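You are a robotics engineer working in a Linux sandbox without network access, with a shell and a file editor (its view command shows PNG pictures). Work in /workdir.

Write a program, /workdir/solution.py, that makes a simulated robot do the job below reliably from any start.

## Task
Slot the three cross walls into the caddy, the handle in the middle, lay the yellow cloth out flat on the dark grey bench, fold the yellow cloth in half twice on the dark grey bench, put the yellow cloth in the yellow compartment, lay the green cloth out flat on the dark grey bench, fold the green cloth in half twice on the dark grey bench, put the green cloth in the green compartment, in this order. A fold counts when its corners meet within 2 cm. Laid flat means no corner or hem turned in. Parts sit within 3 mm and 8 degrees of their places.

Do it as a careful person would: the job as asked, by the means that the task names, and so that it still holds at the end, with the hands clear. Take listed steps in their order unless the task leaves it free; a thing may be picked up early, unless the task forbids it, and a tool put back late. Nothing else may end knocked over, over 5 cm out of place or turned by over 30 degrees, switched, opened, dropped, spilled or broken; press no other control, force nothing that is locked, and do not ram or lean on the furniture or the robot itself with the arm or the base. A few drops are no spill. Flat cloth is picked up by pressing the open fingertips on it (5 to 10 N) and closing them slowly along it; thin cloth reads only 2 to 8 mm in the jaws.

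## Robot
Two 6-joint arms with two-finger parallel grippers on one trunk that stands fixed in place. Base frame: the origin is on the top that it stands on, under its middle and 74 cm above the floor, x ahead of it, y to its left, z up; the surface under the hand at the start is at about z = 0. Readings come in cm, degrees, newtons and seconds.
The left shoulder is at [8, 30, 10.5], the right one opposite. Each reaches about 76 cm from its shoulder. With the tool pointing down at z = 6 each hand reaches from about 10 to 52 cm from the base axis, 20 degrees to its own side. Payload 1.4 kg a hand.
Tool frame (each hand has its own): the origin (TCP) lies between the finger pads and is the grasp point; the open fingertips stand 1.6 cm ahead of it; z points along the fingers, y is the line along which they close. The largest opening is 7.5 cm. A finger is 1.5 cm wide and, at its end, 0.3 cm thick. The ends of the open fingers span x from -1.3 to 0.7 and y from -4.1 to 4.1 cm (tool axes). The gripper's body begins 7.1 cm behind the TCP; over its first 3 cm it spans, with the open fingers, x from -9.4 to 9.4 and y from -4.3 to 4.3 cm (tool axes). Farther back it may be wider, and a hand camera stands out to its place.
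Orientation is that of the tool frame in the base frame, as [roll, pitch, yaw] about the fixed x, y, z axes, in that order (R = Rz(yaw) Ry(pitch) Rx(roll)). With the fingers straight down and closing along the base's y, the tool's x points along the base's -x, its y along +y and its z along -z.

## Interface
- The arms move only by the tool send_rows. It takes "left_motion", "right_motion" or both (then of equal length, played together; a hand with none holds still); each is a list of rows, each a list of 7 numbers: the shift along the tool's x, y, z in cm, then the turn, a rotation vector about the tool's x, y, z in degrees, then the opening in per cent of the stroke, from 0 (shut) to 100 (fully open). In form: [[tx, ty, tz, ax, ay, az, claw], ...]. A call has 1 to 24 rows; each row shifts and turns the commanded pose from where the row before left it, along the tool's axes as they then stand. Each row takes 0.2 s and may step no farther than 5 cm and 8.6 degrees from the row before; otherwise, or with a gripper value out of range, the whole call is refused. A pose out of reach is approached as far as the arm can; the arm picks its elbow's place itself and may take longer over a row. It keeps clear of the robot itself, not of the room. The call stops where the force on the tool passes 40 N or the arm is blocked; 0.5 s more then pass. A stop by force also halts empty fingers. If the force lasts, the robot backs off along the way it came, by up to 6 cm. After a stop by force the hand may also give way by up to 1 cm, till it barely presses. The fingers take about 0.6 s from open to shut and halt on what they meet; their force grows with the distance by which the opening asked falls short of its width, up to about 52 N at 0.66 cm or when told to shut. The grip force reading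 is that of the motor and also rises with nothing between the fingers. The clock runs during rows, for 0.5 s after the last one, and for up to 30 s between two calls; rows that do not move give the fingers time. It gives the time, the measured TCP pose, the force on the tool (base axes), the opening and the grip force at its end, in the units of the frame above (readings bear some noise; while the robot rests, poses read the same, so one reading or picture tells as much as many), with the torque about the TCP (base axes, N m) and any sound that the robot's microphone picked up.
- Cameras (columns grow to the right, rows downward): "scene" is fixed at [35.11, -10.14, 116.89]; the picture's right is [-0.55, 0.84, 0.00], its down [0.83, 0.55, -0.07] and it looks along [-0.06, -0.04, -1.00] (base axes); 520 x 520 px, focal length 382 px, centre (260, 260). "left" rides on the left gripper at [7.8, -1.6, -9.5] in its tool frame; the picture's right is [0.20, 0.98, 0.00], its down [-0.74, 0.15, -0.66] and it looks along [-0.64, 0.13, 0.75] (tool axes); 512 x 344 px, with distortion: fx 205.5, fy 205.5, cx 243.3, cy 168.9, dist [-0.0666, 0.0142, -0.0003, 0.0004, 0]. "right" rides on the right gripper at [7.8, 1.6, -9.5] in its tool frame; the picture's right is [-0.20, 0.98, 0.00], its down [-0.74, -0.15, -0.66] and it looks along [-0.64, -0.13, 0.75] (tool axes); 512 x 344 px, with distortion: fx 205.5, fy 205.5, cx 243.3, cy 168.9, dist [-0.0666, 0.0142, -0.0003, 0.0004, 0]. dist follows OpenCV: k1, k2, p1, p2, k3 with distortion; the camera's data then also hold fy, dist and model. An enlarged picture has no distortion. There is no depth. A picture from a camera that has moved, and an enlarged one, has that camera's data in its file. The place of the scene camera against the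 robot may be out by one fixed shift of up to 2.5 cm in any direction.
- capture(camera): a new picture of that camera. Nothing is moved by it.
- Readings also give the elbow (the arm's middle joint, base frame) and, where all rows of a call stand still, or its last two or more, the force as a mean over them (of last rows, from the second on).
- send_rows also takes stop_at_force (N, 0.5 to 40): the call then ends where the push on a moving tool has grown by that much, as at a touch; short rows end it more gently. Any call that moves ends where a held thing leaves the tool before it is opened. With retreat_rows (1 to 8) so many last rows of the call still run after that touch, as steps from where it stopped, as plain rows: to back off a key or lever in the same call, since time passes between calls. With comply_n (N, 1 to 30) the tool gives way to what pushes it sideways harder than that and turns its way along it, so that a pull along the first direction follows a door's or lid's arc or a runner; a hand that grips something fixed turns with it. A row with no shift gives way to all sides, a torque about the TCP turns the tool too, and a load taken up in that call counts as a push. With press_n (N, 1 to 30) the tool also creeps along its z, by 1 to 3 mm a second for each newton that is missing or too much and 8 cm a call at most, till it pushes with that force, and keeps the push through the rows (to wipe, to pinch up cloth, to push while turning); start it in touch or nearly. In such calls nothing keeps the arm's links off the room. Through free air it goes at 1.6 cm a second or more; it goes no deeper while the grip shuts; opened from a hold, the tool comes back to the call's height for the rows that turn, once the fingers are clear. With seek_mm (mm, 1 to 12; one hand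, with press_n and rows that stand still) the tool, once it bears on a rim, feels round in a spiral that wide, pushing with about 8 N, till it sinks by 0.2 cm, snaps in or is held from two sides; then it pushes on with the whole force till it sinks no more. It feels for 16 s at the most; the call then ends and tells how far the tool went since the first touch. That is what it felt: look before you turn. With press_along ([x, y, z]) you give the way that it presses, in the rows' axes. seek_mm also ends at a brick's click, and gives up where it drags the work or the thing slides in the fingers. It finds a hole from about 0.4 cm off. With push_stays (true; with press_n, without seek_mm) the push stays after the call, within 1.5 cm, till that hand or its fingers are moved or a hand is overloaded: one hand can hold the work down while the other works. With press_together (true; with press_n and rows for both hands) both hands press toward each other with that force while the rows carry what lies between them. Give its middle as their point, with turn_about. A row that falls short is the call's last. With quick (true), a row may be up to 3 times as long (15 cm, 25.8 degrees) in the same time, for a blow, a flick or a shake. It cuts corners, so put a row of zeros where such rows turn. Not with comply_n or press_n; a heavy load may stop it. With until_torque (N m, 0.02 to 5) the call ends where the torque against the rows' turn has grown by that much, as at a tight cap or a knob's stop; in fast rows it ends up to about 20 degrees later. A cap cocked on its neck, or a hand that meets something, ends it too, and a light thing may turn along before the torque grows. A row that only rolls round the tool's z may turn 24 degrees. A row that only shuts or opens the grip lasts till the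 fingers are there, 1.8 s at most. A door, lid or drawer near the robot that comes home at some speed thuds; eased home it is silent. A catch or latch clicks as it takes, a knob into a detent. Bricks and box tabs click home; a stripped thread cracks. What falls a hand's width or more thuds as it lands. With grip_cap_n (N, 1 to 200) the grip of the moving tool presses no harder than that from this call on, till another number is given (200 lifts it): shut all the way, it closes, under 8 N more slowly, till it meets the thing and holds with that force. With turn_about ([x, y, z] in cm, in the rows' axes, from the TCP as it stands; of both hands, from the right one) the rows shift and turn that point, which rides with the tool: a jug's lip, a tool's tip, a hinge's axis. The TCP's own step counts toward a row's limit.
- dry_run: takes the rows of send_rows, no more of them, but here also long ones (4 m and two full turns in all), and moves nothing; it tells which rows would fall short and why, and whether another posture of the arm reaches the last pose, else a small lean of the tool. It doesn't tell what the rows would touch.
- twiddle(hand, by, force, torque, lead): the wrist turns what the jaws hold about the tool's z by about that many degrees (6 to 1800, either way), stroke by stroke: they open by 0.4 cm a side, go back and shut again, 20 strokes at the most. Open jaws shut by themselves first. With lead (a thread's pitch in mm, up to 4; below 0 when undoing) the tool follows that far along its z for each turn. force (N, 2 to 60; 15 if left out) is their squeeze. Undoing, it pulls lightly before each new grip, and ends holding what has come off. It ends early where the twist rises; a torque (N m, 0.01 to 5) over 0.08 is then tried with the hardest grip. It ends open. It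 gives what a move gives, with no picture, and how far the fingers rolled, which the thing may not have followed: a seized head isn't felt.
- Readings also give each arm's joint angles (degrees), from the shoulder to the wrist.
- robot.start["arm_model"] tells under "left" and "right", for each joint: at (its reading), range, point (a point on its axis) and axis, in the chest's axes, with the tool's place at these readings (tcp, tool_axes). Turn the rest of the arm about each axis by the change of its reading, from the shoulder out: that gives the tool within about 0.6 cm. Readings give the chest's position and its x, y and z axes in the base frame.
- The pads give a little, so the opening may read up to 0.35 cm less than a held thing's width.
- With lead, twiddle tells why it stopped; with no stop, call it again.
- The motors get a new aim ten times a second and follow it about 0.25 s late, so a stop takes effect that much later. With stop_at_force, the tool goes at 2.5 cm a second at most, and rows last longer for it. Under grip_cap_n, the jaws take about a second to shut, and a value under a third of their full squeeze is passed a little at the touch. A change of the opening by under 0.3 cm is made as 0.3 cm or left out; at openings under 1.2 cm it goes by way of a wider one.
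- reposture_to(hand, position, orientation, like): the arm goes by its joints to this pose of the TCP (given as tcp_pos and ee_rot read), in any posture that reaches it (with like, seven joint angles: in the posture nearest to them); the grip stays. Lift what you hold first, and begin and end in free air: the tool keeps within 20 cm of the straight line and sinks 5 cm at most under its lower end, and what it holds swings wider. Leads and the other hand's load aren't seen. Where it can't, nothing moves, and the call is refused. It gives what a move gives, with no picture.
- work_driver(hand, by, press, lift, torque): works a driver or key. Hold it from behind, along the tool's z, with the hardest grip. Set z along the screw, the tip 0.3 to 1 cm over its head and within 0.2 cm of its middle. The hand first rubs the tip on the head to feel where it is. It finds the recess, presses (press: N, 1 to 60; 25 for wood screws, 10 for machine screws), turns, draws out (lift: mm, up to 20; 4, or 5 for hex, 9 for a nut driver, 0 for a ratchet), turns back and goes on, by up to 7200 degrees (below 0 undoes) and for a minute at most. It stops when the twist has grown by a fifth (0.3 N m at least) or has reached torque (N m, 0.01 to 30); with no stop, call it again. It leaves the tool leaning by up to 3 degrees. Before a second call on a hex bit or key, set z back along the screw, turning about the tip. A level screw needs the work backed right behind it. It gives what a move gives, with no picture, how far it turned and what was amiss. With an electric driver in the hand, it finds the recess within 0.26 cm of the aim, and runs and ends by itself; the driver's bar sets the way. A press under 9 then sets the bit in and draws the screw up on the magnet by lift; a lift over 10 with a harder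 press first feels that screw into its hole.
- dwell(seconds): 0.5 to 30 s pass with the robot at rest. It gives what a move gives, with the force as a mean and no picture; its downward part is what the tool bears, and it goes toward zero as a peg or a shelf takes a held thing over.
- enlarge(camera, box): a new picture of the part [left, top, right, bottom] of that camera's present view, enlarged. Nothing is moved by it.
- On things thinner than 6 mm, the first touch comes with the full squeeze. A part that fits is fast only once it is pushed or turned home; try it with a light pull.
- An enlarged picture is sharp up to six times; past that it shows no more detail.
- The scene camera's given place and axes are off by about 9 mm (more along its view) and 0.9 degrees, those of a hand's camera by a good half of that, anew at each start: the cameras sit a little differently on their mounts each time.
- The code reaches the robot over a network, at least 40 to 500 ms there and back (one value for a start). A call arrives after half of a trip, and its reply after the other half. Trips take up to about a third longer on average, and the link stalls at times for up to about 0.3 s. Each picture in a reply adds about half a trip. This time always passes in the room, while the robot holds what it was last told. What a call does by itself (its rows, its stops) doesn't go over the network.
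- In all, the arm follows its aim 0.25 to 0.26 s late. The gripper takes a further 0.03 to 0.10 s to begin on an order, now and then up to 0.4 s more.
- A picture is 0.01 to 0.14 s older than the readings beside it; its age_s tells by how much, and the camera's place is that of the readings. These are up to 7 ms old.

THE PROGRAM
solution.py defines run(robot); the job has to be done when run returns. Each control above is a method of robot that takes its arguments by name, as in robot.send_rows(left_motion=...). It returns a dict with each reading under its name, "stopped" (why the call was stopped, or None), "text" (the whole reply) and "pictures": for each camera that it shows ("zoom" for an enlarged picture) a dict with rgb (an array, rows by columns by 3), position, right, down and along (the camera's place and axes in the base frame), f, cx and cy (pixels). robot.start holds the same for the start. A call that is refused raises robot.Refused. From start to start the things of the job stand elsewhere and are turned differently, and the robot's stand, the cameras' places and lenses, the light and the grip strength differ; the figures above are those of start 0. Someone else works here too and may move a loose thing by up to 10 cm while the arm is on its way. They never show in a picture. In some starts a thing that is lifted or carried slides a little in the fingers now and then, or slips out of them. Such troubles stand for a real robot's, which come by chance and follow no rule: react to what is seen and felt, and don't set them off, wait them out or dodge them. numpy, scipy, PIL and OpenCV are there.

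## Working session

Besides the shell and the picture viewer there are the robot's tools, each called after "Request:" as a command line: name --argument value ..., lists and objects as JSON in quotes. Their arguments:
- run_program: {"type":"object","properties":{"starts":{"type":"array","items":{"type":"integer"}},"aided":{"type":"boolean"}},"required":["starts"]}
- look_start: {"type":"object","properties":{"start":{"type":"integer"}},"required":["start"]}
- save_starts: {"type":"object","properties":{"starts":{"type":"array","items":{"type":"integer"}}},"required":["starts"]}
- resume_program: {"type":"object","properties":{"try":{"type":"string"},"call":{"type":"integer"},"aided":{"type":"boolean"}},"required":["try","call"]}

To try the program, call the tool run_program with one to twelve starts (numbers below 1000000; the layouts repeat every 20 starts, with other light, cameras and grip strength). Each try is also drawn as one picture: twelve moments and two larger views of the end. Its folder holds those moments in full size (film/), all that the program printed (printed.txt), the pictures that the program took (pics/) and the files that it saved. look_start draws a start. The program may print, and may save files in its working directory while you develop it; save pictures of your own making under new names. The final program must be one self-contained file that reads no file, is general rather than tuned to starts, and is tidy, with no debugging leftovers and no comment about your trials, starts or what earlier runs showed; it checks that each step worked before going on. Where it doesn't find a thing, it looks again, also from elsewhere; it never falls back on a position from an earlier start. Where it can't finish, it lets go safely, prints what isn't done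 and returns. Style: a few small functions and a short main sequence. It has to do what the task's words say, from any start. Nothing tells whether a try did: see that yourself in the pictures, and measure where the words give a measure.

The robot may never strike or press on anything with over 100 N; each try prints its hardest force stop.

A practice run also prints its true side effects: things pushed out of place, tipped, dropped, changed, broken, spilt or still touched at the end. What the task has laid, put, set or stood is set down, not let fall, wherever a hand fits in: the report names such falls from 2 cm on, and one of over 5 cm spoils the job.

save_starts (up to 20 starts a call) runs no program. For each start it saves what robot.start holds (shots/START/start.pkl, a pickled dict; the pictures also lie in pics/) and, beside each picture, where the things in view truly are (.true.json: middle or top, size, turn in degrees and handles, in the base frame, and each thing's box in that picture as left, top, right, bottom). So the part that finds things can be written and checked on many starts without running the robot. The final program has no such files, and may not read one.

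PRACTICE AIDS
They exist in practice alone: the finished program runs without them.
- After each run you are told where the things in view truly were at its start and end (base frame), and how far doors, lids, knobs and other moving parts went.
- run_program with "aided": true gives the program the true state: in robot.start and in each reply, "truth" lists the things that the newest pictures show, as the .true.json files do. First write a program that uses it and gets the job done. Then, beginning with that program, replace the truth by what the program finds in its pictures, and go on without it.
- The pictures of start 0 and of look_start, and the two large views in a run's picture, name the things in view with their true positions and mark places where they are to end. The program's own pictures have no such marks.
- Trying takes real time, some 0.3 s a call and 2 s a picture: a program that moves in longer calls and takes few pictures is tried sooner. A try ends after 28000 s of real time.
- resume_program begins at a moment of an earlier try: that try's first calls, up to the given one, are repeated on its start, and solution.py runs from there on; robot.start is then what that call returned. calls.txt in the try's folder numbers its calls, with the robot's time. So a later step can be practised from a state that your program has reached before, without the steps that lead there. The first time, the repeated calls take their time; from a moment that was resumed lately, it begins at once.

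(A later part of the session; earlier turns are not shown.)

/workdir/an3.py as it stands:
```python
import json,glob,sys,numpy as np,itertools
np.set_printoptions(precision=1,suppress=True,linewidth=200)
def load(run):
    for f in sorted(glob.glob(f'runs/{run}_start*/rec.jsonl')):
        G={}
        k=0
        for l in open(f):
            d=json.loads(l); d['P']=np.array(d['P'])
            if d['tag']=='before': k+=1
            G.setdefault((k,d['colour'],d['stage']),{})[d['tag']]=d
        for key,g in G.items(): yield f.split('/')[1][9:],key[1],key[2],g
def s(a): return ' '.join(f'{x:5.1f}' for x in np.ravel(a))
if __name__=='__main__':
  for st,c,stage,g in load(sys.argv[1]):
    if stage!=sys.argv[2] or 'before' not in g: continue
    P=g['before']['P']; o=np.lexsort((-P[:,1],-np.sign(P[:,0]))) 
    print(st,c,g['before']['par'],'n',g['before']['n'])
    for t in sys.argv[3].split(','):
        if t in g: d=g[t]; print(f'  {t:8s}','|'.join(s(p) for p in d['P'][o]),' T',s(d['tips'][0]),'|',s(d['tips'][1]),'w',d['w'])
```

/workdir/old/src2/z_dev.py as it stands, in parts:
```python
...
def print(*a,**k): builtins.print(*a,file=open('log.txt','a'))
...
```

```bash
cd /workdir; cat an5.py; cat pics.py; for s in 20 21 22 23 25 26 27 29 30 31 34 35; do echo "=== $s"; grep -E "PAR|TROUBLE|RETRY|SHIFT|^   (done|before)" runs/061_start$s/log.txt | cut -c1-175 | grep -v before; done
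```

```text
from an3 import *
for stage in ('once','twice'):
  print(stage,'st col low tilt flat shift depth spread inset | w | moved corner rel. tips at down: opened, swept, done(dx,dz) | err(x,y) vs static')
  for st,c,sg,g in load(sys.argv[1]):
    if sg!=stage or 'pinched' not in g: continue
    P=g['before']['P']; far=[i for i in np.argsort(-P[:,0])[:2]]; near=[i for i in np.argsort(-P[:,0])[2:]]
    key=(lambda i:-P[i,1]) if stage=='once' else (lambda i:0)
    far.sort(key=key); near.sort(key=key)
    par=g['before']['par']; line=f"{st:>2s} {c[0]} "+' '.join(f'{par[k]:g}' for k in ('hands','inset') if k in par)
    line=line.ljust(12)+f"w{g['pinched']['w'][0]:.2f} {g['pinched']['w'][1]:.2f}"
    if stage=='twice':
        line+=f" F1 {np.linalg.norm(P[far[0]]-P[far[1]]):.1f} {np.linalg.norm(P[near[0]]-P[near[1]]):.1f}"
    if 'done' in g:
        line+=f" >{g['down']['w'][1]:.2f}"
        for k,i in enumerate(far):
            T=g['down']['tips'][k if stage=='once' else 1]
            line+=' |'+','.join(f"{g[t]['P'][i,0]-T[0]:5.1f}{g[t]['P'][i,2]:4.1f}" for t in ('opened','swept','done'))
            Q=g['done']['P']; e=Q[i]-(Q[near[k]] if stage=='once' else Q[near].mean(0)); line+=f" e{e[0]:5.1f}{e[1]:5.1f}"
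        if stage=='twice': line+=f" max {max(np.linalg.norm(a-b) for a in Q for b in Q):.1f}"
    print(line)
# pics.py RUN stage tag offset(s) : montage of kept pictures at record n+offset
from an3 import *
import cv2,os
run,stage,tag=sys.argv[1:4]; pat=sys.argv[4]; cols=int(sys.argv[5]); sc=float(sys.argv[6]); only=sys.argv[7].split(',') if len(sys.argv)>7 else None
ims=[]
for st,c,sg,g in load(run):
    if sg!=stage or tag not in g or (only and st+c[0] not in only): continue
    for p in pat.split(','):
        fs=[f for f in sorted(glob.glob(f'runs/{run}_start{st}/k*{p}.jpg')) if int(os.path.basename(f)[1:4])<=g[tag]['n']]
        im=cv2.resize(cv2.imread(fs[-1]),None,fx=sc,fy=sc,interpolation=cv2.INTER_AREA); cv2.putText(im,st+c[0],(3,14),0,.5,(255,0,255),1); ims.append(im)
h,w=max(i.shape[0] for i in ims),max(i.shape[1] for i in ims)
M=np.zeros(((len(ims)+cols-1)//cols*h,cols*w,3),np.uint8)
for k,i in enumerate(ims): M[k//cols*h:k//cols*h+i.shape[0],k%cols*w:k%cols*w+i.shape[1]]=i
cv2.imwrite('v/m.png',M)
=== 20
   SHIFT wall rest [ 28.1 -15.3  75. ] [ 28.3 -14.8  75. ] call 59
   SHIFT wall rest [ 28.3 -14.8  75. ] [  -9.5  -40.3 -121. ] call 122
PAR flat {'opening': 5.5, 'spread': 0.45, 'inset': 1.7}
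PAR once {'opening': 4.6, 'spread': 0.15, 'inset': 1.7}
   done     w [2.96 2.98] d [ 0.3  0.9 27.7 27.8 28.1 28.2] P [ -0.2 -14.6   0.1] [-0.9 13.6  0.2] [-1.2 13.5  0.1] [ -1.  -14.2   0.1]
PAR twice {'hands': 1, 'inset': 3.6, 'low': 1.5, 'sweep': 1.5, 'beyond': (0.5, 0.5), 'aside': 0, 'spread': 0.3, 'tilt': 18, 'flat': 1, 'shift': 1, 'depth': 4.2}
   done     w [2.96 2.99] d [0.9 1.  1.  1.1 1.8 1.9] P [-13.8  -7.7   0.2] [-12.9  -7.5   0.7] [-12.1  -7.5   1.1] [-13.3  -6.7   0.1]
PAR in {'depth': 2.6, 'high': 6.5}
   done     w [2.96 3.01] d [1.  1.  1.1 6.  6.8 7.1] P [-8.9 -9.1  0.7] [-8.  -8.9  1.2] [-2.6 -9.1  3.9] [-8.5 -8.2  0.6]
PAR flat {'opening': 5.5, 'spread': 0.45, 'inset': 1.7}
PAR once {'opening': 5.5, 'spread': 0.45, 'inset': 1.7}
   done     w [2.95 3.04] d [ 0.8  3.9 27.2 27.3 27.7 27.9] P [  0.2 -14.3   0.2] [-1.  13.4  0.1] [-4.9 13.2  0.1] [ -0.4 -13.8   0.1]
PAR twice {'hands': 1, 'inset': 2.3, 'low': 1.5, 'sweep': 1.5, 'beyond': (0.5, 0.5), 'aside': 0, 'spread': 0.3, 'tilt': 18, 'flat': 1, 'shift': 1, 'depth': 4.2}
   done     w [2.95 2.96] d [ 0.9  3.4  3.9 23.4 26.6 27.3] P [-17.   -7.2   0.2] [-13.1  -7.    0.8] [10.1 -4.6  0.5] [-16.4  -6.5   0.1]
PAR in {'depth': 1.8, 'high': 11}
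   SHIFT cloth caddy [31.   5.5 90. ] [31.6  6.4 90. ] call 397
TROUBLE the cloth is not in the fingers Traceback (most recent call last):
=== 21
   SHIFT wall rest [ 20.5 -15.6  65. ] [ 20.8 -15.   65. ] call 86
   SHIFT wall rest [ 20.8 -15.   65. ] [ -10.   -40.7 -120. ] call 119
PAR flat {'opening': 5.5, 'spread': 0.15, 'inset': 1.7}
PAR once {'opening': 4.6, 'spread': 0.15, 'inset': 1.7}
   done     w [2.96 3.01] d [ 0.2  0.9 27.8 27.8 28.2 28.2] P [ -1.1 -14.8   0.1] [-0.6 13.4  0.2] [-0.8 13.4  0.1] [ -1.9 -14.4   0.1]
PAR twice {'hands': 1, 'inset': 2.3, 'low': 1.5, 'sweep': 1.5, 'beyond': (0.5, 0.5), 'aside': 0, 'spread': 0.3, 'tilt': 18, 'flat': 1, 'shift': 1, 'depth': 3.4}
   done     w [2.96 3.02] d [ 1.2  3.7  4.4 21.8 25.2 26. ] P [-17.1  -6.4   0.1] [-12.8  -6.8   1.4] [  8.4 -11.5   0.7] [-16.1  -5.8   0.1]
PAR in {'depth': 1.8, 'high': 6.5}
TROUBLE the cloth is not in the fingers Traceback (most recent call last):
PAR flat {'opening': 4.6, 'spread': 0.15, 'inset': 1.7}
PAR once {'opening': 5.5, 'spread': 0.45, 'inset': 1.7}
   done     w [2.96 3.04] d [ 2.2  3.7 25.5 25.8 27.7 28. ] P [ -1.1 -14.5   0.1] [-0.8 13.3  0.1] [-4.5 13.4  0.1] [ -1.5 -12.3   0.1]
PAR twice {'hands': 1, 'inset': 2.3, 'low': 1.5, 'sweep': 1.5, 'beyond': (0.5, 0.5), 'aside': 0, 'spread': 0.3, 'tilt': 18, 'flat': 1, 'shift': 1, 'depth': 4.2}
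   done     w [2.96 3.  ] d [1.6 1.6 1.6 4.7 4.9 6. ] P [-13.7  -8.2   0.2] [-13.2  -6.8   0.8] [-9.4 -4.8  2.7] [-12.2  -7.8   0.1]
PAR in {'depth': 2.6, 'high': 11}
   done     w [2.96 2.99] d [1.5 1.5 1.6 4.5 4.5 5.7] P [-8.  -8.4  0.7] [-7.4 -7.5  1.7] [-3.6 -5.8  3.3] [-6.5 -8.   0.6]
=== 22
   SHIFT cloth caddy [26.   5.5 90. ] [26.   6.3 88. ] call 170
RETRY seat_wall Trouble('a wall does not go down in its slot')
   SHIFT cloth caddy [26.   6.3 88. ] [25.9  6.3 86. ] call 237
   SHIFT wall rest [ 31.1 -23.4  67. ] [-10.  -40.6 -91. ] call 335
PAR flat {'opening': 5.5, 'spread': 0.15, 'inset': 1.7}
PAR once {'opening': 5.5, 'spread': 0.45, 'inset': 1.7}
   done     w [2.98 3.04] d [ 0.6  1.1 27.6 27.6 28.2 28.3] P [ -1.9 -15.6   0.1] [-0.3 12.6  0.1] [-0.9 12.6  0.1] [ -2.7 -14.9   0.1]
PAR twice {'hands': 1, 'inset': 3.6, 'low': 1.5, 'sweep': 1.5, 'beyond': (0.5, 0.5), 'aside': 0, 'spread': 0.3, 'tilt': 18, 'flat': 1, 'shift': 1, 'depth': 3.4}
   done     w [2.98 3.01] d [1.1 1.3 1.4 7.8 8.2 8.2] P [-14.4  -7.2   0.2] [-14.2  -6.7   1.4] [-6.2 -8.2  0.1] [-13.7  -6.3   0.1]
PAR in {'depth': 1.8, 'high': 6.5}
   done     w [2.98 3.01] d [0.8 1.3 1.6 8.5 8.7 8.9] P [-9.1 -4.5  3.3] [-9.  -3.7  3.3] [-1.8 -8.   0.6] [-9.1 -3.6  2. ]
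PAR flat {'opening': 4.6, 'spread': 0.45, 'inset': 1.7}
PAR once {'opening': 4.6, 'spread': 0.45, 'inset': 1.7}
   done     w [3.04 3.01] d [ 0.4  1.  27.7 27.7 28.2 28.2] P [ -1.4 -15.5   0.2] [-0.8 12.6  0.2] [-1.2 12.7  0.1] [ -2.3 -15.    0.1]
PAR twice {'hands': 1, 'inset': 3.6, 'low': 1.5, 'sweep': 1.5, 'beyond': (0.5, 0.5), 'aside': 0, 'spread': 0.3, 'tilt': 18, 'flat': 1, 'shift': 1, 'depth': 4.2}
   done     w [3.04 2.98] d [0.6 0.9 1.1 1.3 1.5 1.6] P [-14.6  -7.4   0.2] [-13.9  -7.4   0.7] [-13.4  -7.2   0.9] [-14.4  -6.3   0.1]
PAR in {'depth': 1.8, 'high': 11}
   done     w [3.04 3.01] d [0.5 0.9 1.  1.1 1.3 1.4] P [-8.5 -7.1  0.7] [-7.8 -7.   1.3] [-7.4 -6.9  1.5] [-8.2 -6.2  0.6]
=== 23
   SHIFT cloth caddy [31.   5.5 90. ] [30.6  5.2 89. ] call 193
RETRY seat_wall Lost('the wall is not to be seen')
   SHIFT wall rest [ 27.4 -16.2  72. ] [ 27.5 -15.6  72. ] call 287
   SHIFT wall rest [ 27.5 -15.6  72. ] [ 28.  -17.4  69. ] call 318
RETRY move_rest Slipped('stopped in row 6 (right hand): the held thing left the tool; the commanded pose is now the measured one')
   SHIFT wall rest [ 28.  -17.4  69. ] [  -8.5  -39.4 -121. ] call 340
PAR flat {'opening': 5.5, 'spread': 0.15, 'inset': 1.7}
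PAR once {'opening': 5.5, 'spread': 0.15, 'inset': 1.7}
   done     w [3.02 3.05] d [ 0.6  4.7 23.5 24.  27.7 28.2] P [ -4.8 -15.8   0.1] [-0.6 11.5  0.2] [-0.8 12.1  0.1] [ -6.  -11.3   0.1]
PAR twice {'hands': 1, 'inset': 2.3, 'low': 1.5, 'sweep': 1.5, 'beyond': (0.5, 0.5), 'aside': 0, 'spread': 0.3, 'tilt': 18, 'flat': 1, 'shift': 1, 'depth': 3.4}
   done     w [3.02 3.02] d [ 2.7  4.1  4.6 19.9 22.9 24.5] P [-17.7  -5.5   0.1] [-13.4  -7.1   0.3] [  6.3 -10.1   0.1] [-15.7  -3.7   0.1]
PAR in {'depth': 1.8, 'high': 11}
   done     w [3.02 3.  ] d [ 1.7  4.5  5.7 19.9 20.1 21.3] P [-13.4  -5.2   0.1] [-11.5  -4.8   5.4] [ 7.9 -5.5  0.8] [-12.3  -4.5   1. ]
PAR flat {'opening': 4.6, 'spread': 0.15, 'inset': 1.7}
PAR once {'opening': 4.6, 'spread': 0.45, 'inset': 1.7}
   done     w [3.02 2.94] d [ 0.5  1.5 27.6 27.8 28.  28.2] P [ -0.7 -14.7   0.2] [-0.6 13.5  0.2] [-0.8 13.1  0.1] [ -2.2 -14.5   0.1]
PAR twice {'hands': 1, 'inset': 3.6, 'low': 1.5, 'sweep': 1.5, 'beyond': (0.5, 0.5), 'aside': 0, 'spread': 0.3, 'tilt': 18, 'flat': 1, 'shift': 1, 'depth': 3.4}
   done     w [3.02 3.02] d [0.5 1.4 1.4 1.5 1.6 2.4] P [-14.2  -7.3   0.2] [-14.4  -7.4   0.7] [-13.1  -8.    0.4] [-14.3  -5.9   0.1]
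PAR in {'depth': 1.8, 'high': 11}
   done     w [3.02 2.94] d [0.6 0.7 1.  1.1 1.3 1.3] P [-7.8 -7.5  0.7] [-7.6 -7.   1. ] [-6.6 -7.2  1. ] [-7.6 -6.4  0.6]
=== 25
RETRY seat_wall Lost('the wall is not to be seen')
   SHIFT wall rest [ 30.7 -18.9 127. ] [-10.2 -40.6 -90. ] call 168
PAR flat {'opening': 5.5, 'spread': 0.15, 'inset': 1.7}
PAR once {'opening': 5.5, 'spread': 0.45, 'inset': 1.7}
   done     w [3.02 3.  ] d [ 1.1  3.8 27.3 27.4 27.7 27.8] P [ -0.2 -14.9   0.1] [ 0.2 12.9  0.1] [-3.6 12.7  0.1] [ -1.2 -14.5   0.1]
PAR twice {'hands': 1, 'inset': 3.6, 'low': 1.5, 'sweep': 1.5, 'beyond': (0.5, 0.5), 'aside': 0, 'spread': 0.3, 'tilt': 18, 'flat': 1, 'shift': 1, 'depth': 4.2}
   done     w [3.02 3.02] d [2.  2.9 3.2 3.8 5.4 5.7] P [-16.6  -7.9   0.1] [-13.5  -8.    0.8] [-11.2  -6.3   1.2] [-16.5  -5.9   0.1]
PAR in {'depth': 1.8, 'high': 11}
   done     w [3.02 2.97] d [0.9 0.9 1.6 6.3 6.4 6.8] P [-9.  -7.6  2.4] [-8.9 -6.7  2.4] [-3.  -4.6  1.3] [-9.  -6.2  1.6]
PAR flat {'opening': 4.6, 'spread': 0.15, 'inset': 1.7}
PAR once {'opening': 5.5, 'spread': 0.15, 'inset': 1.7}
   done     w [2.97 3.05] d [ 3.9  4.3 27.5 28.  28.2 28.4] P [ -0.  -15.2   0.1] [ 0.3 13.   0.1] [-3.6 13.   0.1] [ -4.2 -14.6   0.1]
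PAR twice {'hands': 1, 'inset': 2.3, 'low': 1.5, 'sweep': 1.5, 'beyond': (0.5, 0.5), 'aside': 0, 'spread': 0.3, 'tilt': 18, 'flat': 1, 'shift': 1, 'depth': 3.4}
   done     w [2.97 3.02] d [ 4.   4.9  5.4 23.  26.6 27. ] P [-15.1  -8.7   0.1] [-11.2  -7.8   0.5] [11.8 -5.9  0.7] [-14.8  -3.8   0.1]
PAR in {'depth': 2.6, 'high': 11}
   done     w [2.97 3.  ] d [ 4.2  6.2  6.6 18.  19.6 19.6] P [-10.7  -8.3   0.7] [-8.6 -5.6  6.4] [ 8.6 -5.4  1.1] [-10.9  -4.1   0.9]
=== 26
   SHIFT wall rest [ 26.8 -19.7  75. ] [ 27.  -19.2  75. ] call 23
   SHIFT wall rest [ 27.  -19.2  75. ] [  -9.4  -39.8 -121. ] call 142
PAR flat {'opening': 4.6, 'spread': 0.15, 'inset': 1.7}
PAR once {'opening': 4.6, 'spread': 0.15, 'inset': 1.7}
   done     w [3.04 2.98] d [ 1.1  3.7 27.3 27.3 27.8 27.9] P [ -1.2 -14.5   0.1] [-1.  13.3  0.1] [-4.7 13.2  0.1] [ -2.2 -14.    0.1]
PAR twice {'hands': 1, 'inset': 3.6, 'low': 1.5, 'sweep': 1.5, 'beyond': (0.5, 0.5), 'aside': 0, 'spread': 0.3, 'tilt': 18, 'flat': 1, 'shift': 1, 'depth': 4.2}
   done     w [3.04 3.02] d [1.  1.4 1.8 3.3 3.6 4.6] P [-15.2  -7.2   0.1] [-13.4  -7.2   0.2] [-12.1  -4.    1. ] [-14.1  -6.5   0.1]
PAR in {'depth': 1.8, 'high': 6.5}
   done     w [3.04 3.04] d [1.1 1.7 2.6 3.6 4.  5. ] P [-9.1 -9.   2.2] [-8. -9.  2.] [-4.4 -7.4  2.3] [-7.1 -9.   0.6]
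PAR flat {'opening': 5.5, 'spread': 0.15, 'inset': 1.7}
PAR once {'opening': 4.6, 'spread': 0.45, 'inset': 1.7}
   done     w [2.98 2.98] d [ 1.   3.7 27.2 27.3 27.8 28. ] P [ -1.1 -14.5   0.2] [-0.6 13.3  0.1] [-4.3 13.2  0.1] [ -1.9 -13.9   0.1]
PAR twice {'hands': 1, 'inset': 3.6, 'low': 1.5, 'sweep': 1.5, 'beyond': (0.5, 0.5), 'aside': 0, 'spread': 0.3, 'tilt': 18, 'flat': 1, 'shift': 1, 'depth': 4.2}
   done     w [2.98 3.02] d [0.9 1.  1.4 3.5 3.8 4.6] P [-15.   -7.5   0.2] [-13.7  -7.4   0.6] [-11.6  -4.7   1.5] [-14.4  -6.8   0.1]
PAR in {'depth': 2.6, 'high': 11}
   done     w [2.98 2.98] d [0.9 1.4 1.7 4.3 4.4 5. ] P [-9.1 -6.2  3.6] [-9.  -5.4  3.2] [-5.5 -3.6  1.3] [-9.1 -5.9  1.9]
=== 27
   SHIFT wall rest [ 25.5 -15.1 125. ] [-10.2 -41.  -90. ] call 108
PAR flat {'opening': 4.6, 'spread': 0.45, 'inset': 1.7}
PAR once {'opening': 4.6, 'spread': 0.45, 'inset': 1.7}
   done     w [3.01 2.98] d [ 0.4  1.2 27.7 27.7 28.2 28.2] P [ -0.9 -15.    0.1] [-0.8 13.2  0.2] [-1.2 13.2  0.1] [ -2.  -14.5   0.1]
PAR twice {'hands': 1, 'inset': 3.6, 'low': 1.5, 'sweep': 1.5, 'beyond': (0.5, 0.5), 'aside': 0, 'spread': 0.3, 'tilt': 18, 'flat': 1, 'shift': 1, 'depth': 3.4}
   done     w [3.01 2.98] d [ 1.2  1.9  3.1 20.2 20.9 21.4] P [-14.7 -10.3   0.1] [-13.3  -7.5   0.3] [ 6.7 -9.8  0.1] [-14.2  -9.2   0.1]
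PAR in {'depth': 2.6, 'high': 11}
   done     w [3.01 3.01] d [ 1.6  2.   3.2 17.4 17.6 18. ] P [-8.8 -4.9  5.6] [-9.  -2.   4.3] [ 7.6 -7.9  0.6] [-9.2 -4.   4.3]
PAR flat {'opening': 5.5, 'spread': 0.15, 'inset': 1.7}
PAR once {'opening': 4.6, 'spread': 0.15, 'inset': 1.7}
   done     w [2.99 2.99] d [ 0.2  1.1 27.8 27.9 28.2 28.3] P [ -1.2 -15.2   0.2] [-0.6 13.   0.1] [-0.8 13.1  0.1] [ -2.2 -14.7   0.1]
PAR twice {'hands': 1, 'inset': 3.6, 'low': 1.5, 'sweep': 1.5, 'beyond': (0.5, 0.5), 'aside': 0, 'spread': 0.3, 'tilt': 18, 'flat': 1, 'shift': 1, 'depth': 4.2}
   done     w [2.99 2.98] d [1.  1.1 1.2 1.4 2.2 2.3] P [-14.7  -7.4   0.2] [-13.6  -6.9   0.9] [-12.7  -7.1   1.3] [-14.3  -6.3   0.1]
PAR in {'depth': 2.6, 'high': 6.5}
   done     w [2.99 2.96] d [1.  1.9 2.3 2.9 3.1 3.2] P [-9.1 -6.4  3.4] [-8.1 -4.1  1.5] [-6.6 -5.2  1.8] [-9.2 -5.5  3. ]
=== 29
   SHIFT wall rest [ 23.4 -14.6  94. ] [-10.5 -41.3 -90. ] call 119
PAR flat {'opening': 5.5, 'spread': 0.45, 'inset': 1.7}
PAR once {'opening': 5.5, 'spread': 0.45, 'inset': 1.7}
   done     w [2.98 2.98] d [ 0.5  0.9 27.5 27.7 28.  28.2] P [ -1.5 -15.    0.1] [-0.8 13.2  0.2] [-1.2 13.   0.1] [ -2.3 -14.5   0.1]
PAR twice {'hands': 1, 'inset': 3.6, 'low': 1.5, 'sweep': 1.5, 'beyond': (0.5, 0.5), 'aside': 0, 'spread': 0.3, 'tilt': 18, 'flat': 1, 'shift': 1, 'depth': 3.4}
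   done     w [2.98 3.04] d [0.5 1.  1.2 1.7 2.  2.9] P [-16.6  -6.4   0.2] [-16.   -5.7   0.3] [-14.   -5.3   0.4] [-15.6  -5.9   0.1]
PAR in {'depth': 2.6, 'high': 11}
   done     w [2.98 2.98] d [0.9 2.1 2.3 4.3 5.8 5.8] P [-8.6 -9.1  3.6] [-8.8 -8.4  3.1] [-3.6 -9.1  0.7] [-7.8 -9.1  1.4]
PAR flat {'opening': 5.5, 'spread': 0.45, 'inset': 1.7}
PAR once {'opening': 5.5, 'spread': 0.45, 'inset': 1.7}
   done     w [2.98 3.01] d [ 0.5  1.1 27.6 27.6 28.2 28.3] P [ -1.3 -14.7   0.2] [-1.2 13.5  0.1] [-1.7 13.6  0.1] [ -2.2 -14.    0.1]
PAR twice {'hands': 1, 'inset': 2.3, 'low': 1.5, 'sweep': 1.5, 'beyond': (0.5, 0.5), 'aside': 0, 'spread': 0.3, 'tilt': 18, 'flat': 1, 'shift': 1, 'depth': 4.2}
   done     w [2.98 3.04] d [0.7 0.9 1.1 1.1 1.2 1.5] P [-14.1  -7.6   0.2] [-13.6  -7.5   0.9] [-13.2  -7.1   1.2] [-13.6  -6.7   0.1]
PAR in {'depth': 2.6, 'high': 11}
   done     w [2.98 2.98] d [0.7 0.9 0.9 3.3 3.5 3.8] P [-7.8 -7.3  0.7] [-7.4 -7.2  1.3] [-4.3 -8.2  1.8] [-7.2 -6.6  0.6]
=== 30
   SHIFT wall rest [ 29.7 -19.9  84. ] [-10.  -40.8 -91. ] call 109
PAR flat {'opening': 4.6, 'spread': 0.15, 'inset': 1.7}
PAR once {'opening': 4.6, 'spread': 0.15, 'inset': 1.7}
   done     w [3.05 3.  ] d [ 0.2  1.2 27.8 28.  28.  28.2] P [ -0.8 -14.8   0.2] [-0.5 13.4  0.2] [-0.6 13.2  0.1] [ -2.  -14.6   0.1]
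PAR twice {'hands': 1, 'inset': 3.6, 'low': 1.5, 'sweep': 1.5, 'beyond': (0.5, 0.5), 'aside': 0, 'spread': 0.3, 'tilt': 18, 'flat': 1, 'shift': 1, 'depth': 4.2}
   done     w [3.05 2.97] d [0.8 1.1 1.5 2.7 3.  3.6] P [-13.   -9.1   0.1] [-13.5  -9.5   0.7] [-12.1  -9.7   0.3] [-13.9  -6.6   0.1]
PAR in {'depth': 1.8, 'high': 11}
   done     w [3.05 3.  ] d [0.4 2.5 2.6 3.  3.1 5.2] P [-7.4 -7.5  0.6] [-7.2 -7.5  1. ] [-5.  -8.6  0.8] [-8.4 -4.7  0.6]
PAR flat {'opening': 5.5, 'spread': 0.15, 'inset': 1.7}
PAR once {'opening': 4.6, 'spread': 0.45, 'inset': 1.7}
   done     w [2.97 2.97] d [ 0.4  0.9 27.7 27.7 28.1 28.1] P [ -1.6 -15.2   0.2] [-0.6 12.9  0.2] [-1.  12.9  0.1] [ -2.4 -14.8   0.1]
PAR twice {'hands': 1, 'inset': 3.6, 'low': 1.5, 'sweep': 1.5, 'beyond': (0.5, 0.5), 'aside': 0, 'spread': 0.3, 'tilt': 18, 'flat': 1, 'shift': 1, 'depth': 4.2}
   done     w [2.97 2.97] d [0.8 0.9 1.  1.1 1.5 1.7] P [-14.6  -7.4   0.2] [-13.9  -7.3   0.8] [-13.2  -7.1   1.1] [-14.2  -6.5   0.1]
PAR in {'depth': 2.6, 'high': 6.5}
   done     w [2.97 3.  ] d [0.8 0.9 1.1 2.7 3.3 3.4] P [-7.9 -7.8  0.7] [-7.4 -7.7  1.4] [-4.8 -8.5  1.4] [-7.7 -7.   0.6]
=== 31
   SHIFT wall rest [ 31.6 -17.5  86. ] [ 31.5 -17.   84. ] call 113
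   SHIFT wall rest [ 31.5 -17.   84. ] [-10.6 -40.1 -91. ] call 170
PAR flat {'opening': 5.5, 'spread': 0.45, 'inset': 1.7}
PAR once {'opening': 5.5, 'spread': 0.15, 'inset': 1.7}
   done     w [2.99 2.99] d [ 0.2  1.  27.7 27.9 28.  28.2] P [ -0.3 -14.9   0.1] [-0.  13.3  0.2] [-0.2 13.1  0.1] [ -1.3 -14.5   0.1]
PAR twice {'hands': 1, 'inset': 3.6, 'low': 1.5, 'sweep': 1.5, 'beyond': (0.5, 0.5), 'aside': 0, 'spread': 0.3, 'tilt': 18, 'flat': 1, 'shift': 1, 'depth': 4.2}
   done     w [2.99 2.99] d [1.1 1.3 1.3 1.3 2.4 2.5] P [-14.3  -7.1   0.2] [-13.2  -6.9   0.8] [-11.9  -7.1   0.7] [-14.   -6.1   0.1]
PAR in {'depth': 2.6, 'high': 6.5}
   done     w [2.99 2.99] d [1.2 1.3 2.3 2.7 3.3 3.4] P [-9.2 -4.9  2.8] [-8.3 -3.   1.7] [-6.1 -4.5  1.4] [-9.2 -3.9  2.1]
PAR flat {'opening': 5.5, 'spread': 0.45, 'inset': 1.7}
PAR once {'opening': 4.6, 'spread': 0.45, 'inset': 1.7}
   done     w [2.97 2.97] d [ 0.2  1.1 27.8 27.8 28.2 28.3] P [ -0.1 -15.3   0.2] [ 0.2 12.9  0.1] [-0.  13.   0.1] [ -1.1 -14.8   0.1]
PAR twice {'hands': 1, 'inset': 2.3, 'low': 1.5, 'sweep': 1.5, 'beyond': (0.5, 0.5), 'aside': 0, 'spread': 0.3, 'tilt': 18, 'flat': 1, 'shift': 1, 'depth': 3.4}
   done     w [2.97 2.99] d [1.2 1.3 1.4 1.8 1.9 2.7] P [-13.9  -8.2   0.2] [-13.   -7.6   1.1] [-11.5  -7.    0.5] [-13.4  -7.    0.1]
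PAR in {'depth': 1.8, 'high': 11}
TROUBLE the cloth is not in the fingers Traceback (most recent call last):
=== 34
   SHIFT wall rest [ 26.2 -16.1 118. ] [-11.  -40.3 -91. ] call 131
PAR flat {'opening': 5.5, 'spread': 0.15, 'inset': 1.7}
PAR once {'opening': 5.5, 'spread': 0.45, 'inset': 1.7}
   done     w [2.98 2.98] d [ 1.1  3.8 27.2 27.3 27.8 28. ] P [ -1.  -14.9   0.1] [-0.5 12.9  0.1] [-4.3 12.9  0.1] [ -1.9 -14.3   0.1]
PAR twice {'hands': 1, 'inset': 2.3, 'low': 1.5, 'sweep': 1.5, 'beyond': (0.5, 0.5), 'aside': 0, 'spread': 0.3, 'tilt': 18, 'flat': 1, 'shift': 1, 'depth': 4.2}
   done     w [2.98 2.98] d [0.6 0.9 1.1 3.2 3.5 4.1] P [-14.7  -7.3   0.1] [-14.2  -6.7   0.5] [-10.9  -6.5   1.5] [-13.8  -6.6   0.1]
PAR in {'depth': 2.6, 'high': 6.5}
   done     w [2.98 3.02] d [0.9 2.2 2.7 3.  4.5 5.1] P [-7.7 -8.1  0.6] [-7.4 -5.3  1.6] [-5.2 -4.3  2.9] [-7.8 -7.2  0.6]
PAR flat {'opening': 5.5, 'spread': 0.45, 'inset': 1.7}
PAR once {'opening': 4.6, 'spread': 0.15, 'inset': 1.7}
   done     w [2.96 2.98] d [ 0.9  3.6 27.2 27.3 27.8 28. ] P [ -1.  -14.5   0.2] [-0.7 13.3  0.1] [-4.3 13.3  0.1] [ -1.7 -13.9   0.1]
PAR twice {'hands': 1, 'inset': 3.6, 'low': 1.5, 'sweep': 1.5, 'beyond': (0.5, 0.5), 'aside': 0, 'spread': 0.3, 'tilt': 18, 'flat': 1, 'shift': 1, 'depth': 4.2}
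   done     w [2.96 3.04] d [0.4 0.7 1.  3.3 3.6 4.2] P [-14.6  -7.4   0.2] [-14.   -7.1   0.3] [-12.5  -3.9   1.1] [-13.8  -6.8   0.1]
PAR in {'depth': 1.8, 'high': 11}
   done     w [2.96 3.04] d [0.6 1.  1.4 3.7 4.1 4.5] P [-9.1 -6.5  1.4] [-8.7 -6.1  1.3] [-4.7 -6.6  2.1] [-8.  -6.1  0.6]
=== 35
RETRY seat_wall Lost('a part is not where it was')
   SHIFT cloth caddy [31.   5.5 90. ] [30.7  5.1 89. ] call 128
   SHIFT wall rest [ 33.3 -16.8  99. ] [-10.4 -40.5 -91. ] call 181
PAR flat {'opening': 5.5, 'spread': 0.45, 'inset': 1.7}
PAR once {'opening': 5.5, 'spread': 0.45, 'inset': 1.7}
   done     w [3.01 3.06] d [ 1.   3.7 27.2 27.3 27.7 27.8] P [  0.3 -14.3   0.1] [ 0.4 13.4  0.1] [-3.3 13.2  0.1] [ -0.6 -13.9   0.1]
PAR twice {'hands': 1, 'inset': 2.3, 'low': 1.5, 'sweep': 1.5, 'beyond': (0.5, 0.5), 'aside': 0, 'spread': 0.3, 'tilt': 18, 'flat': 1, 'shift': 1, 'depth': 3.4}
   done     w [3.01 3.04] d [ 1.1  3.6  3.8 21.2 24.6 25. ] P [-14.8  -6.6   0.1] [-11.   -6.8   0.5] [10.  -4.9  3.1] [-14.4  -5.6   0.1]
PAR in {'depth': 2.6, 'high': 6.5}
   done     w [3.01 2.97] d [ 1.1  6.3  6.4 20.1 22.  22.3] P [-12.8  -6.3   0.1] [-10.3  -5.3   5.9] [ 8.7 -0.6  1.5] [-12.7  -5.2   0.1]
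PAR flat {'opening': 5.5, 'spread': 0.45, 'inset': 1.7}
PAR once {'opening': 4.6, 'spread': 0.45, 'inset': 1.7}
   done     w [3.04 2.99] d [ 0.9  3.8 27.2 27.2 27.7 27.8] P [ -0.  -14.3   0.2] [ 0.1 13.4  0.1] [-3.7 13.3  0.1] [ -0.8 -13.8   0.1]
PAR twice {'hands': 1, 'inset': 3.6, 'low': 1.5, 'sweep': 1.5, 'beyond': (0.5, 0.5), 'aside': 0, 'spread': 0.3, 'tilt': 18, 'flat': 1, 'shift': 1, 'depth': 3.4}
   done     w [3.04 3.01] d [0.7 0.8 1.  3.9 4.2 4.7] P [-15.   -7.    0.2] [-15.   -6.2   0.3] [-11.8  -4.    2. ] [-14.3  -6.3   0.1]
PAR in {'depth': 2.6, 'high': 11}
   done     w [3.04 2.99] d [0.6 2.9 3.5 4.9 5.2 5.5] P [-5.5 -9.   3.7] [-5.6 -8.9  3.1] [-3.8 -4.6  1.7] [-7.1 -8.8  0.6]
```

```bash
cd /workdir; python3 pics.py 061 once done c 8 0.5; cp v/m.png v/m1.png; python3 pics.py 061 once hung hul 6 0.55; cp v/m.png v/m2.png
```

```text
(no output)
```

View /workdir/v/m1.png

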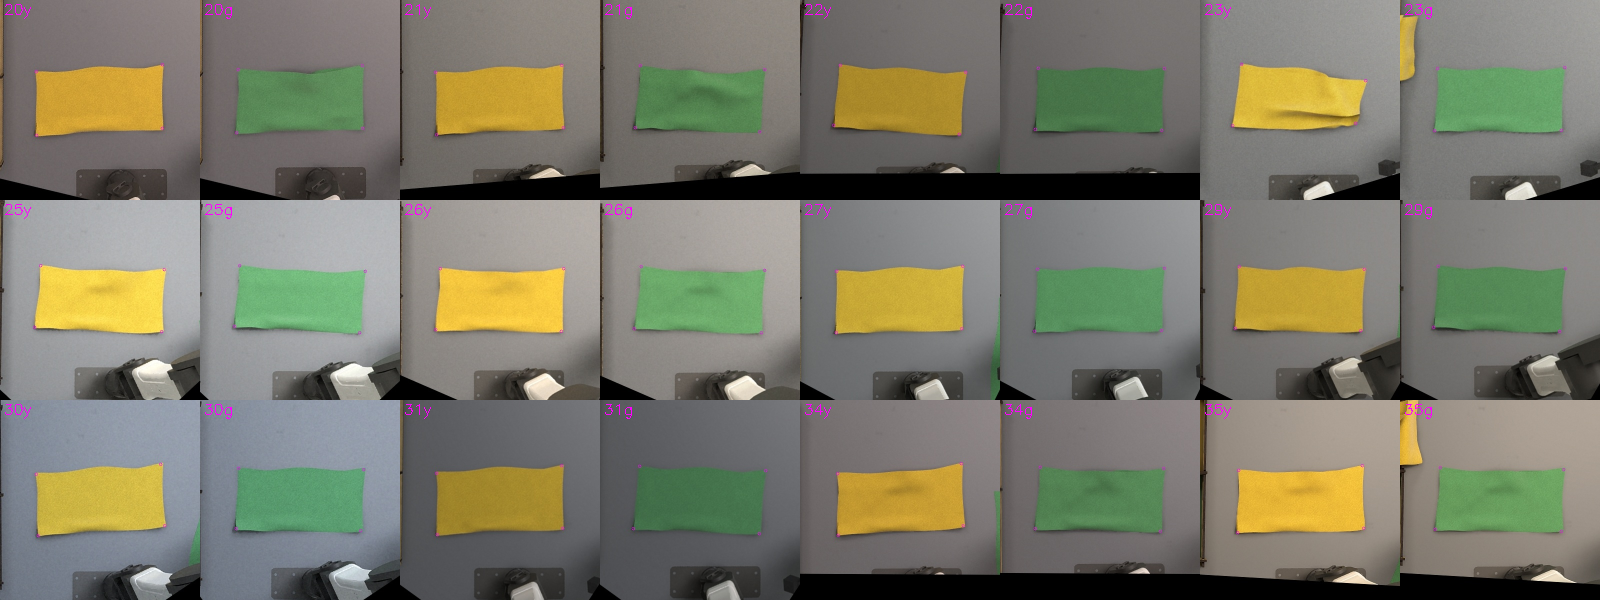

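View /workdir/v/m2.png

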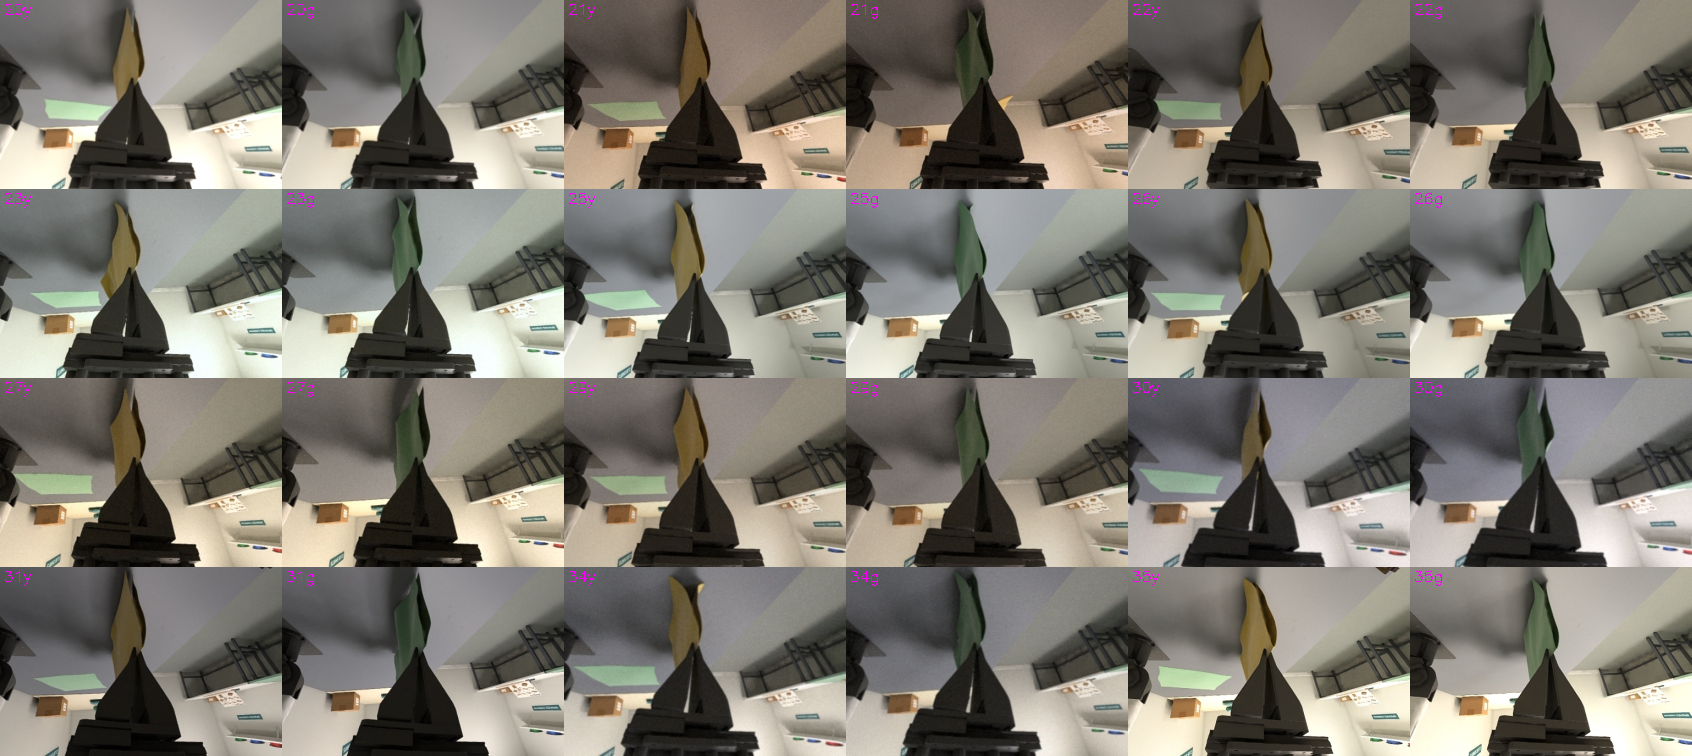

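```bash
cd /workdir; cat an3.py | head -30; cat > an7.py <<'E'
from an3 import *
run=sys.argv[1]; stage=sys.argv[2]; tags=sys.argv[3].split(','); keys=sys.argv[4].split(',') if len(sys.argv)>4 else []
for st,c,sg,g in load(run):
    if sg!=stage or tags[0] not in g: continue
    par=g[tags[0]]['par']; line=f"{st:>2s}{c[0]} "+' '.join(f'{par[k]}' for k in keys if k in par)
    for t in tags:
        if t not in g: continue
        P=g[t]['P']; line+=f" |{t[:3]} w{g[t]['w'][1]:.2f}"
        if t==tags[0]: line+=f" ({P[0,0]:5.1f})"; P0=P
        elif t=='pinched': line+=f" ({P[0,0]-P0[0,0]:4.1f})"
        line+=''.join(f" {P[i,0]-P[0,0]:4.1f},{P[i,1]-P[0,1]:4.1f}" for i in (3,1,2))
        line+=f" m{max(np.linalg.norm(a-b) for a in P for b in P):.1f}"
    print(line)
E
python3 an7.py 061 in before,pinched,laid,done depth,high
```

```text
import json,glob,sys,numpy as np,itertools
np.set_printoptions(precision=1,suppress=True,linewidth=200)
def load(run):
    for f in sorted(glob.glob(f'runs/{run}_start*/rec.jsonl')):
        G={}
        k=0
        for l in open(f):
            d=json.loads(l); d['P']=np.array(d['P'])
            if d['tag']=='before': k+=1
            G.setdefault((k,d['colour'],d['stage']),{})[d['tag']]=d
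        for key,g in G.items(): yield f.split('/')[1][9:],key[1],key[2],g
def s(a): return ' '.join(f'{x:5.1f}' for x in np.ravel(a))
if __name__=='__main__':
  for st,c,stage,g in load(sys.argv[1]):
    if stage!=sys.argv[2] or 'before' not in g: continue
    P=g['before']['P']; o=np.lexsort((-P[:,1],-np.sign(P[:,0]))) 
    print(st,c,g['before']['par'],'n',g['before']['n'])
    for t in sys.argv[3].split(','):
        if t in g: d=g[t]; print(f'  {t:8s}','|'.join(s(p) for p in d['P'][o]),' T',s(d['tips'][0]),'|',s(d['tips'][1]),'w',d['w'])
20y 2.6 6.5 |bef w3.91 ( -7.1)  0.4, 0.9  0.9, 0.1  1.8, 0.2 m2.0 |pin w0.18 (-0.7)  0.4, 1.0  1.0, 0.1  4.9,-0.4 m5.0 |lai w0.18  0.4, 1.0  1.0, 0.2  6.4, 0.0 m7.2 |don w3.01  0.4, 0.9  0.9, 0.1  6.3,-0.1 m7.1
20g 1.8 11 |bef w3.07 (-13.2)  0.3, 0.9  4.8, 0.0 27.1, 5.8 m27.7 |pin w0.00 (-0.7)  0.3, 1.0  4.7, 0.2 27.4, 4.5 m27.8
21y 1.8 6.5 |bef w3.11 (-12.6)  0.8, 0.8  4.4, 0.7 25.8,-0.0 m25.8 |pin w0.12 ( 0.4)  0.8, 0.9  4.5, 0.2 24.6,-1.2 m24.6
21g 2.6 11 |bef w3.89 ( -7.5)  1.6, 0.3  3.3, 0.2  5.7, 2.3 m6.7 |pin w0.42 ( 0.1)  1.6, 0.4  6.6,-0.2  7.8, 1.8 m8.5 |lai w0.39  1.5, 0.4  0.6, 0.9  4.4, 2.7 m5.8 |don w2.99  1.5, 0.4  0.6, 0.9  4.4, 2.6 m5.7
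22y 1.8 6.5 |bef w3.14 ( -9.1)  0.5, 0.8  0.3, 0.6  8.4,-0.6 m8.4 |pin w0.45 (-1.1)  0.6, 0.8  0.5, 0.7  7.4,-1.9 m7.6 |lai w0.19 -0.0, 0.8  0.1, 0.8  7.4,-3.4 m8.9 |don w3.01 -0.0, 0.9  0.1, 0.8  7.3,-3.5 m8.9
22g 1.8 11 |bef w3.10 ( -7.4)  0.2, 1.1  0.7, 0.1  1.5, 0.2 m1.9 |pin w0.61 (-0.3)  0.2, 1.1  0.6, 0.0  1.5, 0.2 m1.7 |lai w0.19  0.3, 0.9  0.7, 0.1  1.2, 0.3 m1.5 |don w3.01  0.3, 0.9  0.7, 0.1  1.1, 0.2 m1.4
23y 1.8 11 |bef w3.08 (-12.8)  1.5, 1.3  4.5,-0.5 24.8,-0.5 m24.8 |pin w0.17 ( 0.2)  1.6, 1.1  4.5,-0.6 22.1,-1.4 m22.1 |lai w0.17  1.2, 0.6  1.8, 0.3 16.9,-0.2 m16.9 |don w3.00  1.2, 0.7  2.0, 0.4 21.3,-0.2 m21.3
23g 1.8 11 |bef w3.05 ( -6.9)  0.1, 1.4 -0.2,-0.2  1.5,-0.9 m2.6 |pin w0.28 ( 0.1)  0.1, 1.4 -0.2,-0.2  1.4,-0.8 m2.5 |lai w0.25  0.3, 1.1  0.2, 0.5  1.2, 0.3 m1.3 |don w2.94  0.3, 1.1  0.2, 0.5  1.2, 0.3 m1.3
25y 1.8 11 |bef w3.05 ( -7.3) -0.4, 1.9  3.3, 0.6  4.8, 2.5 m5.6 |pin w0.36 (-1.2) -0.1, 1.9  3.3, 0.7  5.0, 2.4 m5.6 |lai w0.17 -0.0, 1.5  0.1, 0.9  5.8, 3.1 m6.6 |don w2.97 -0.0, 1.4  0.1, 0.9  6.0, 3.0 m6.8
25g 2.6 11 |bef w3.89 (-12.9)  0.3, 5.0  4.1, 1.2 26.6, 3.4 m26.9 |pin w0.34 ( 0.6)  0.2, 4.9  4.0, 1.2 23.6, 3.5 m23.9 |lai w0.31 -0.1, 4.0  1.1, 2.5 19.2, 3.8 m19.7 |don w3.00 -0.2, 4.2  2.2, 2.6 19.4, 2.8 m19.6
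26y 1.8 6.5 |bef w3.10 ( -7.5)  1.0, 0.8  1.7,-0.1  2.6, 3.4 m4.4 |pin w0.17 (-0.5)  1.4, 0.6  1.8,-0.1  4.0, 0.9 m4.4 |lai w0.17  1.8, 0.0  1.1, 0.1  4.9, 2.0 m5.3 |don w3.04  2.0, 0.0  1.1, 0.0  4.7, 1.6 m5.0
26g 2.6 11 |bef w3.90 ( -7.5)  0.7, 0.7  1.3, 0.0  3.7, 2.5 m4.7 |pin w0.17 (-0.2)  0.7, 0.7  1.3, 0.1  3.9, 3.3 m5.1 |lai w0.17  0.0, 0.3  0.1, 0.9  3.5, 2.7 m5.0 |don w2.98  0.0, 0.3  0.1, 0.8  3.6, 2.6 m5.0
27y 2.6 11 |bef w3.90 (-11.6)  0.5, 1.2  1.6, 3.0 22.0,-0.4 m22.0 |pin w0.21 (-0.1)  0.7, 1.1  2.0, 2.9 21.5,-1.1 m21.5 |lai w0.21 -0.4, 0.9 -0.2, 2.9 12.0,-1.5 m13.5 |don w3.01 -0.4, 0.9 -0.2, 2.9 16.4,-3.0 m18.0
27g 2.6 6.5 |bef w3.87 ( -7.3)  0.3, 1.2  1.2, 0.4  2.5,-0.1 m2.8 |pin w0.19 (-1.0)  0.4, 1.0  2.0, 1.9  3.6, 0.6 m3.7 |lai w0.19  0.0, 0.9  1.1, 2.3  2.7, 1.2 m3.4 |don w2.96 -0.1, 0.9  1.0, 2.3  2.5, 1.2 m3.2
29y 2.6 11 |bef w3.94 ( -7.6)  0.8, 0.8  0.4, 0.9  2.4, 1.6 m2.9 |pin w0.19 (-0.1)  0.8, 0.8  0.5, 0.9  4.1, 0.9 m4.2 |lai w0.19  0.7, 0.0 -0.3, 0.7  4.8, 0.1 m5.6 |don w2.98  0.8, 0.0 -0.2, 0.7  5.0, 0.0 m5.8
29g 2.6 11 |bef w3.90 ( -7.3)  0.5, 1.0  0.5, 0.0  1.5, 0.1 m1.8 |pin w0.26 ( 0.3)  0.5, 1.0  0.7,-0.0  3.5,-0.4 m3.8 |lai w0.22  0.5, 0.7  0.4, 0.1  3.7,-0.9 m4.0 |don w2.98  0.6, 0.7  0.4, 0.1  3.5,-0.9 m3.8
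30y 1.8 11 |bef w3.08 ( -6.3) -0.8, 2.5 -0.6,-0.3  1.0,-0.6 m3.6 |pin w0.49 (-0.4) -0.7, 2.6 -0.2,-0.5  1.7,-1.2 m4.5 |lai w0.22 -0.9, 2.8  0.4,-0.1  3.0,-1.6 m5.9 |don w3.00 -1.0, 2.8  0.2, 0.0  2.4,-1.1 m5.2
30g 2.6 6.5 |bef w3.89 ( -7.4)  0.4, 0.9  0.6,-0.0  1.4, 0.2 m1.7 |pin w0.30 (-0.2)  0.4, 0.9  0.7,-0.1  3.4,-0.6 m3.5 |lai w0.30  0.1, 0.7  0.5, 0.0  3.1,-0.8 m3.4 |don w3.00  0.2, 0.8  0.5, 0.1  3.1,-0.7 m3.4
31y 2.6 6.5 |bef w3.94 ( -6.9)  0.1, 1.1  1.0, 0.3  2.4, 0.1 m2.6 |pin w0.42 (-2.1)  0.4, 1.0  1.0, 1.3  3.5, 0.0 m3.6 |lai w0.18 -0.0, 1.1  0.8, 1.8  3.1, 0.2 m3.4 |don w2.99 -0.0, 1.0  0.9, 1.8  3.1, 0.4 m3.4
31g 1.8 11 |bef w3.08 ( -7.2)  0.4, 1.2  0.8, 0.7  2.8, 0.8 m2.9 |pin w0.00 ( 0.4)  0.5, 1.3  0.8, 0.8  3.0, 0.9 m3.1
34y 2.6 6.5 |bef w3.88 ( -7.3)  0.8, 0.8  0.4, 0.8  4.1, 1.2 m4.5 |pin w0.23 (-1.3)  0.9, 0.6  0.4, 1.9  3.2, 1.6 m4.0 |lai w0.23  0.1, 0.9  0.3, 2.9  2.4, 3.2 m4.4 |don w3.02 -0.1, 0.9  0.3, 2.8  2.5, 3.8 m5.1
34g 1.8 11 |bef w3.10 ( -7.1)  0.8, 0.7  0.5, 0.4  2.2, 3.3 m4.2 |pin w0.44 ( 0.0)  1.0, 0.6  0.7, 0.3  4.1, 0.3 m4.4 |lai w0.32  1.1, 0.4  0.4, 0.4  4.5, 0.1 m4.5 |don w3.04  1.1, 0.4  0.4, 0.4  4.4,-0.1 m4.5
35y 2.6 6.5 |bef w3.84 (-11.8)  0.3, 1.0  4.1, 0.5 25.0, 4.2 m25.5 |pin w0.30 ( 1.0)  0.3, 1.0  4.1, 0.6 22.4, 5.5 m23.1 |lai w0.28  0.1, 1.1  2.5, 1.0 19.9, 5.5 m21.0 |don w2.97  0.1, 1.1  2.5, 1.0 21.5, 5.8 m22.3
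35g 2.6 11 |bef w3.84 ( -6.4)  0.5, 0.9 -0.2, 0.8  4.8, 2.8 m6.0 |pin w0.18 ( 0.1)  0.5, 0.8 -0.2, 0.7  3.9, 3.5 m5.5 |lai w0.18 -1.6, 0.2 -0.1, 0.1  2.1, 3.7 m5.4 |don w2.99 -1.6, 0.2 -0.1, 0.1  1.7, 4.4 m5.5
```

```bash
cd /workdir; python3 pics.py 061 twice done c 8 0.5; cp v/m.png v/m1.png; python3 pics.py 061 in pinched pir 6 0.55; cp v/m.png v/m2.png
```

```text
(no output)
```

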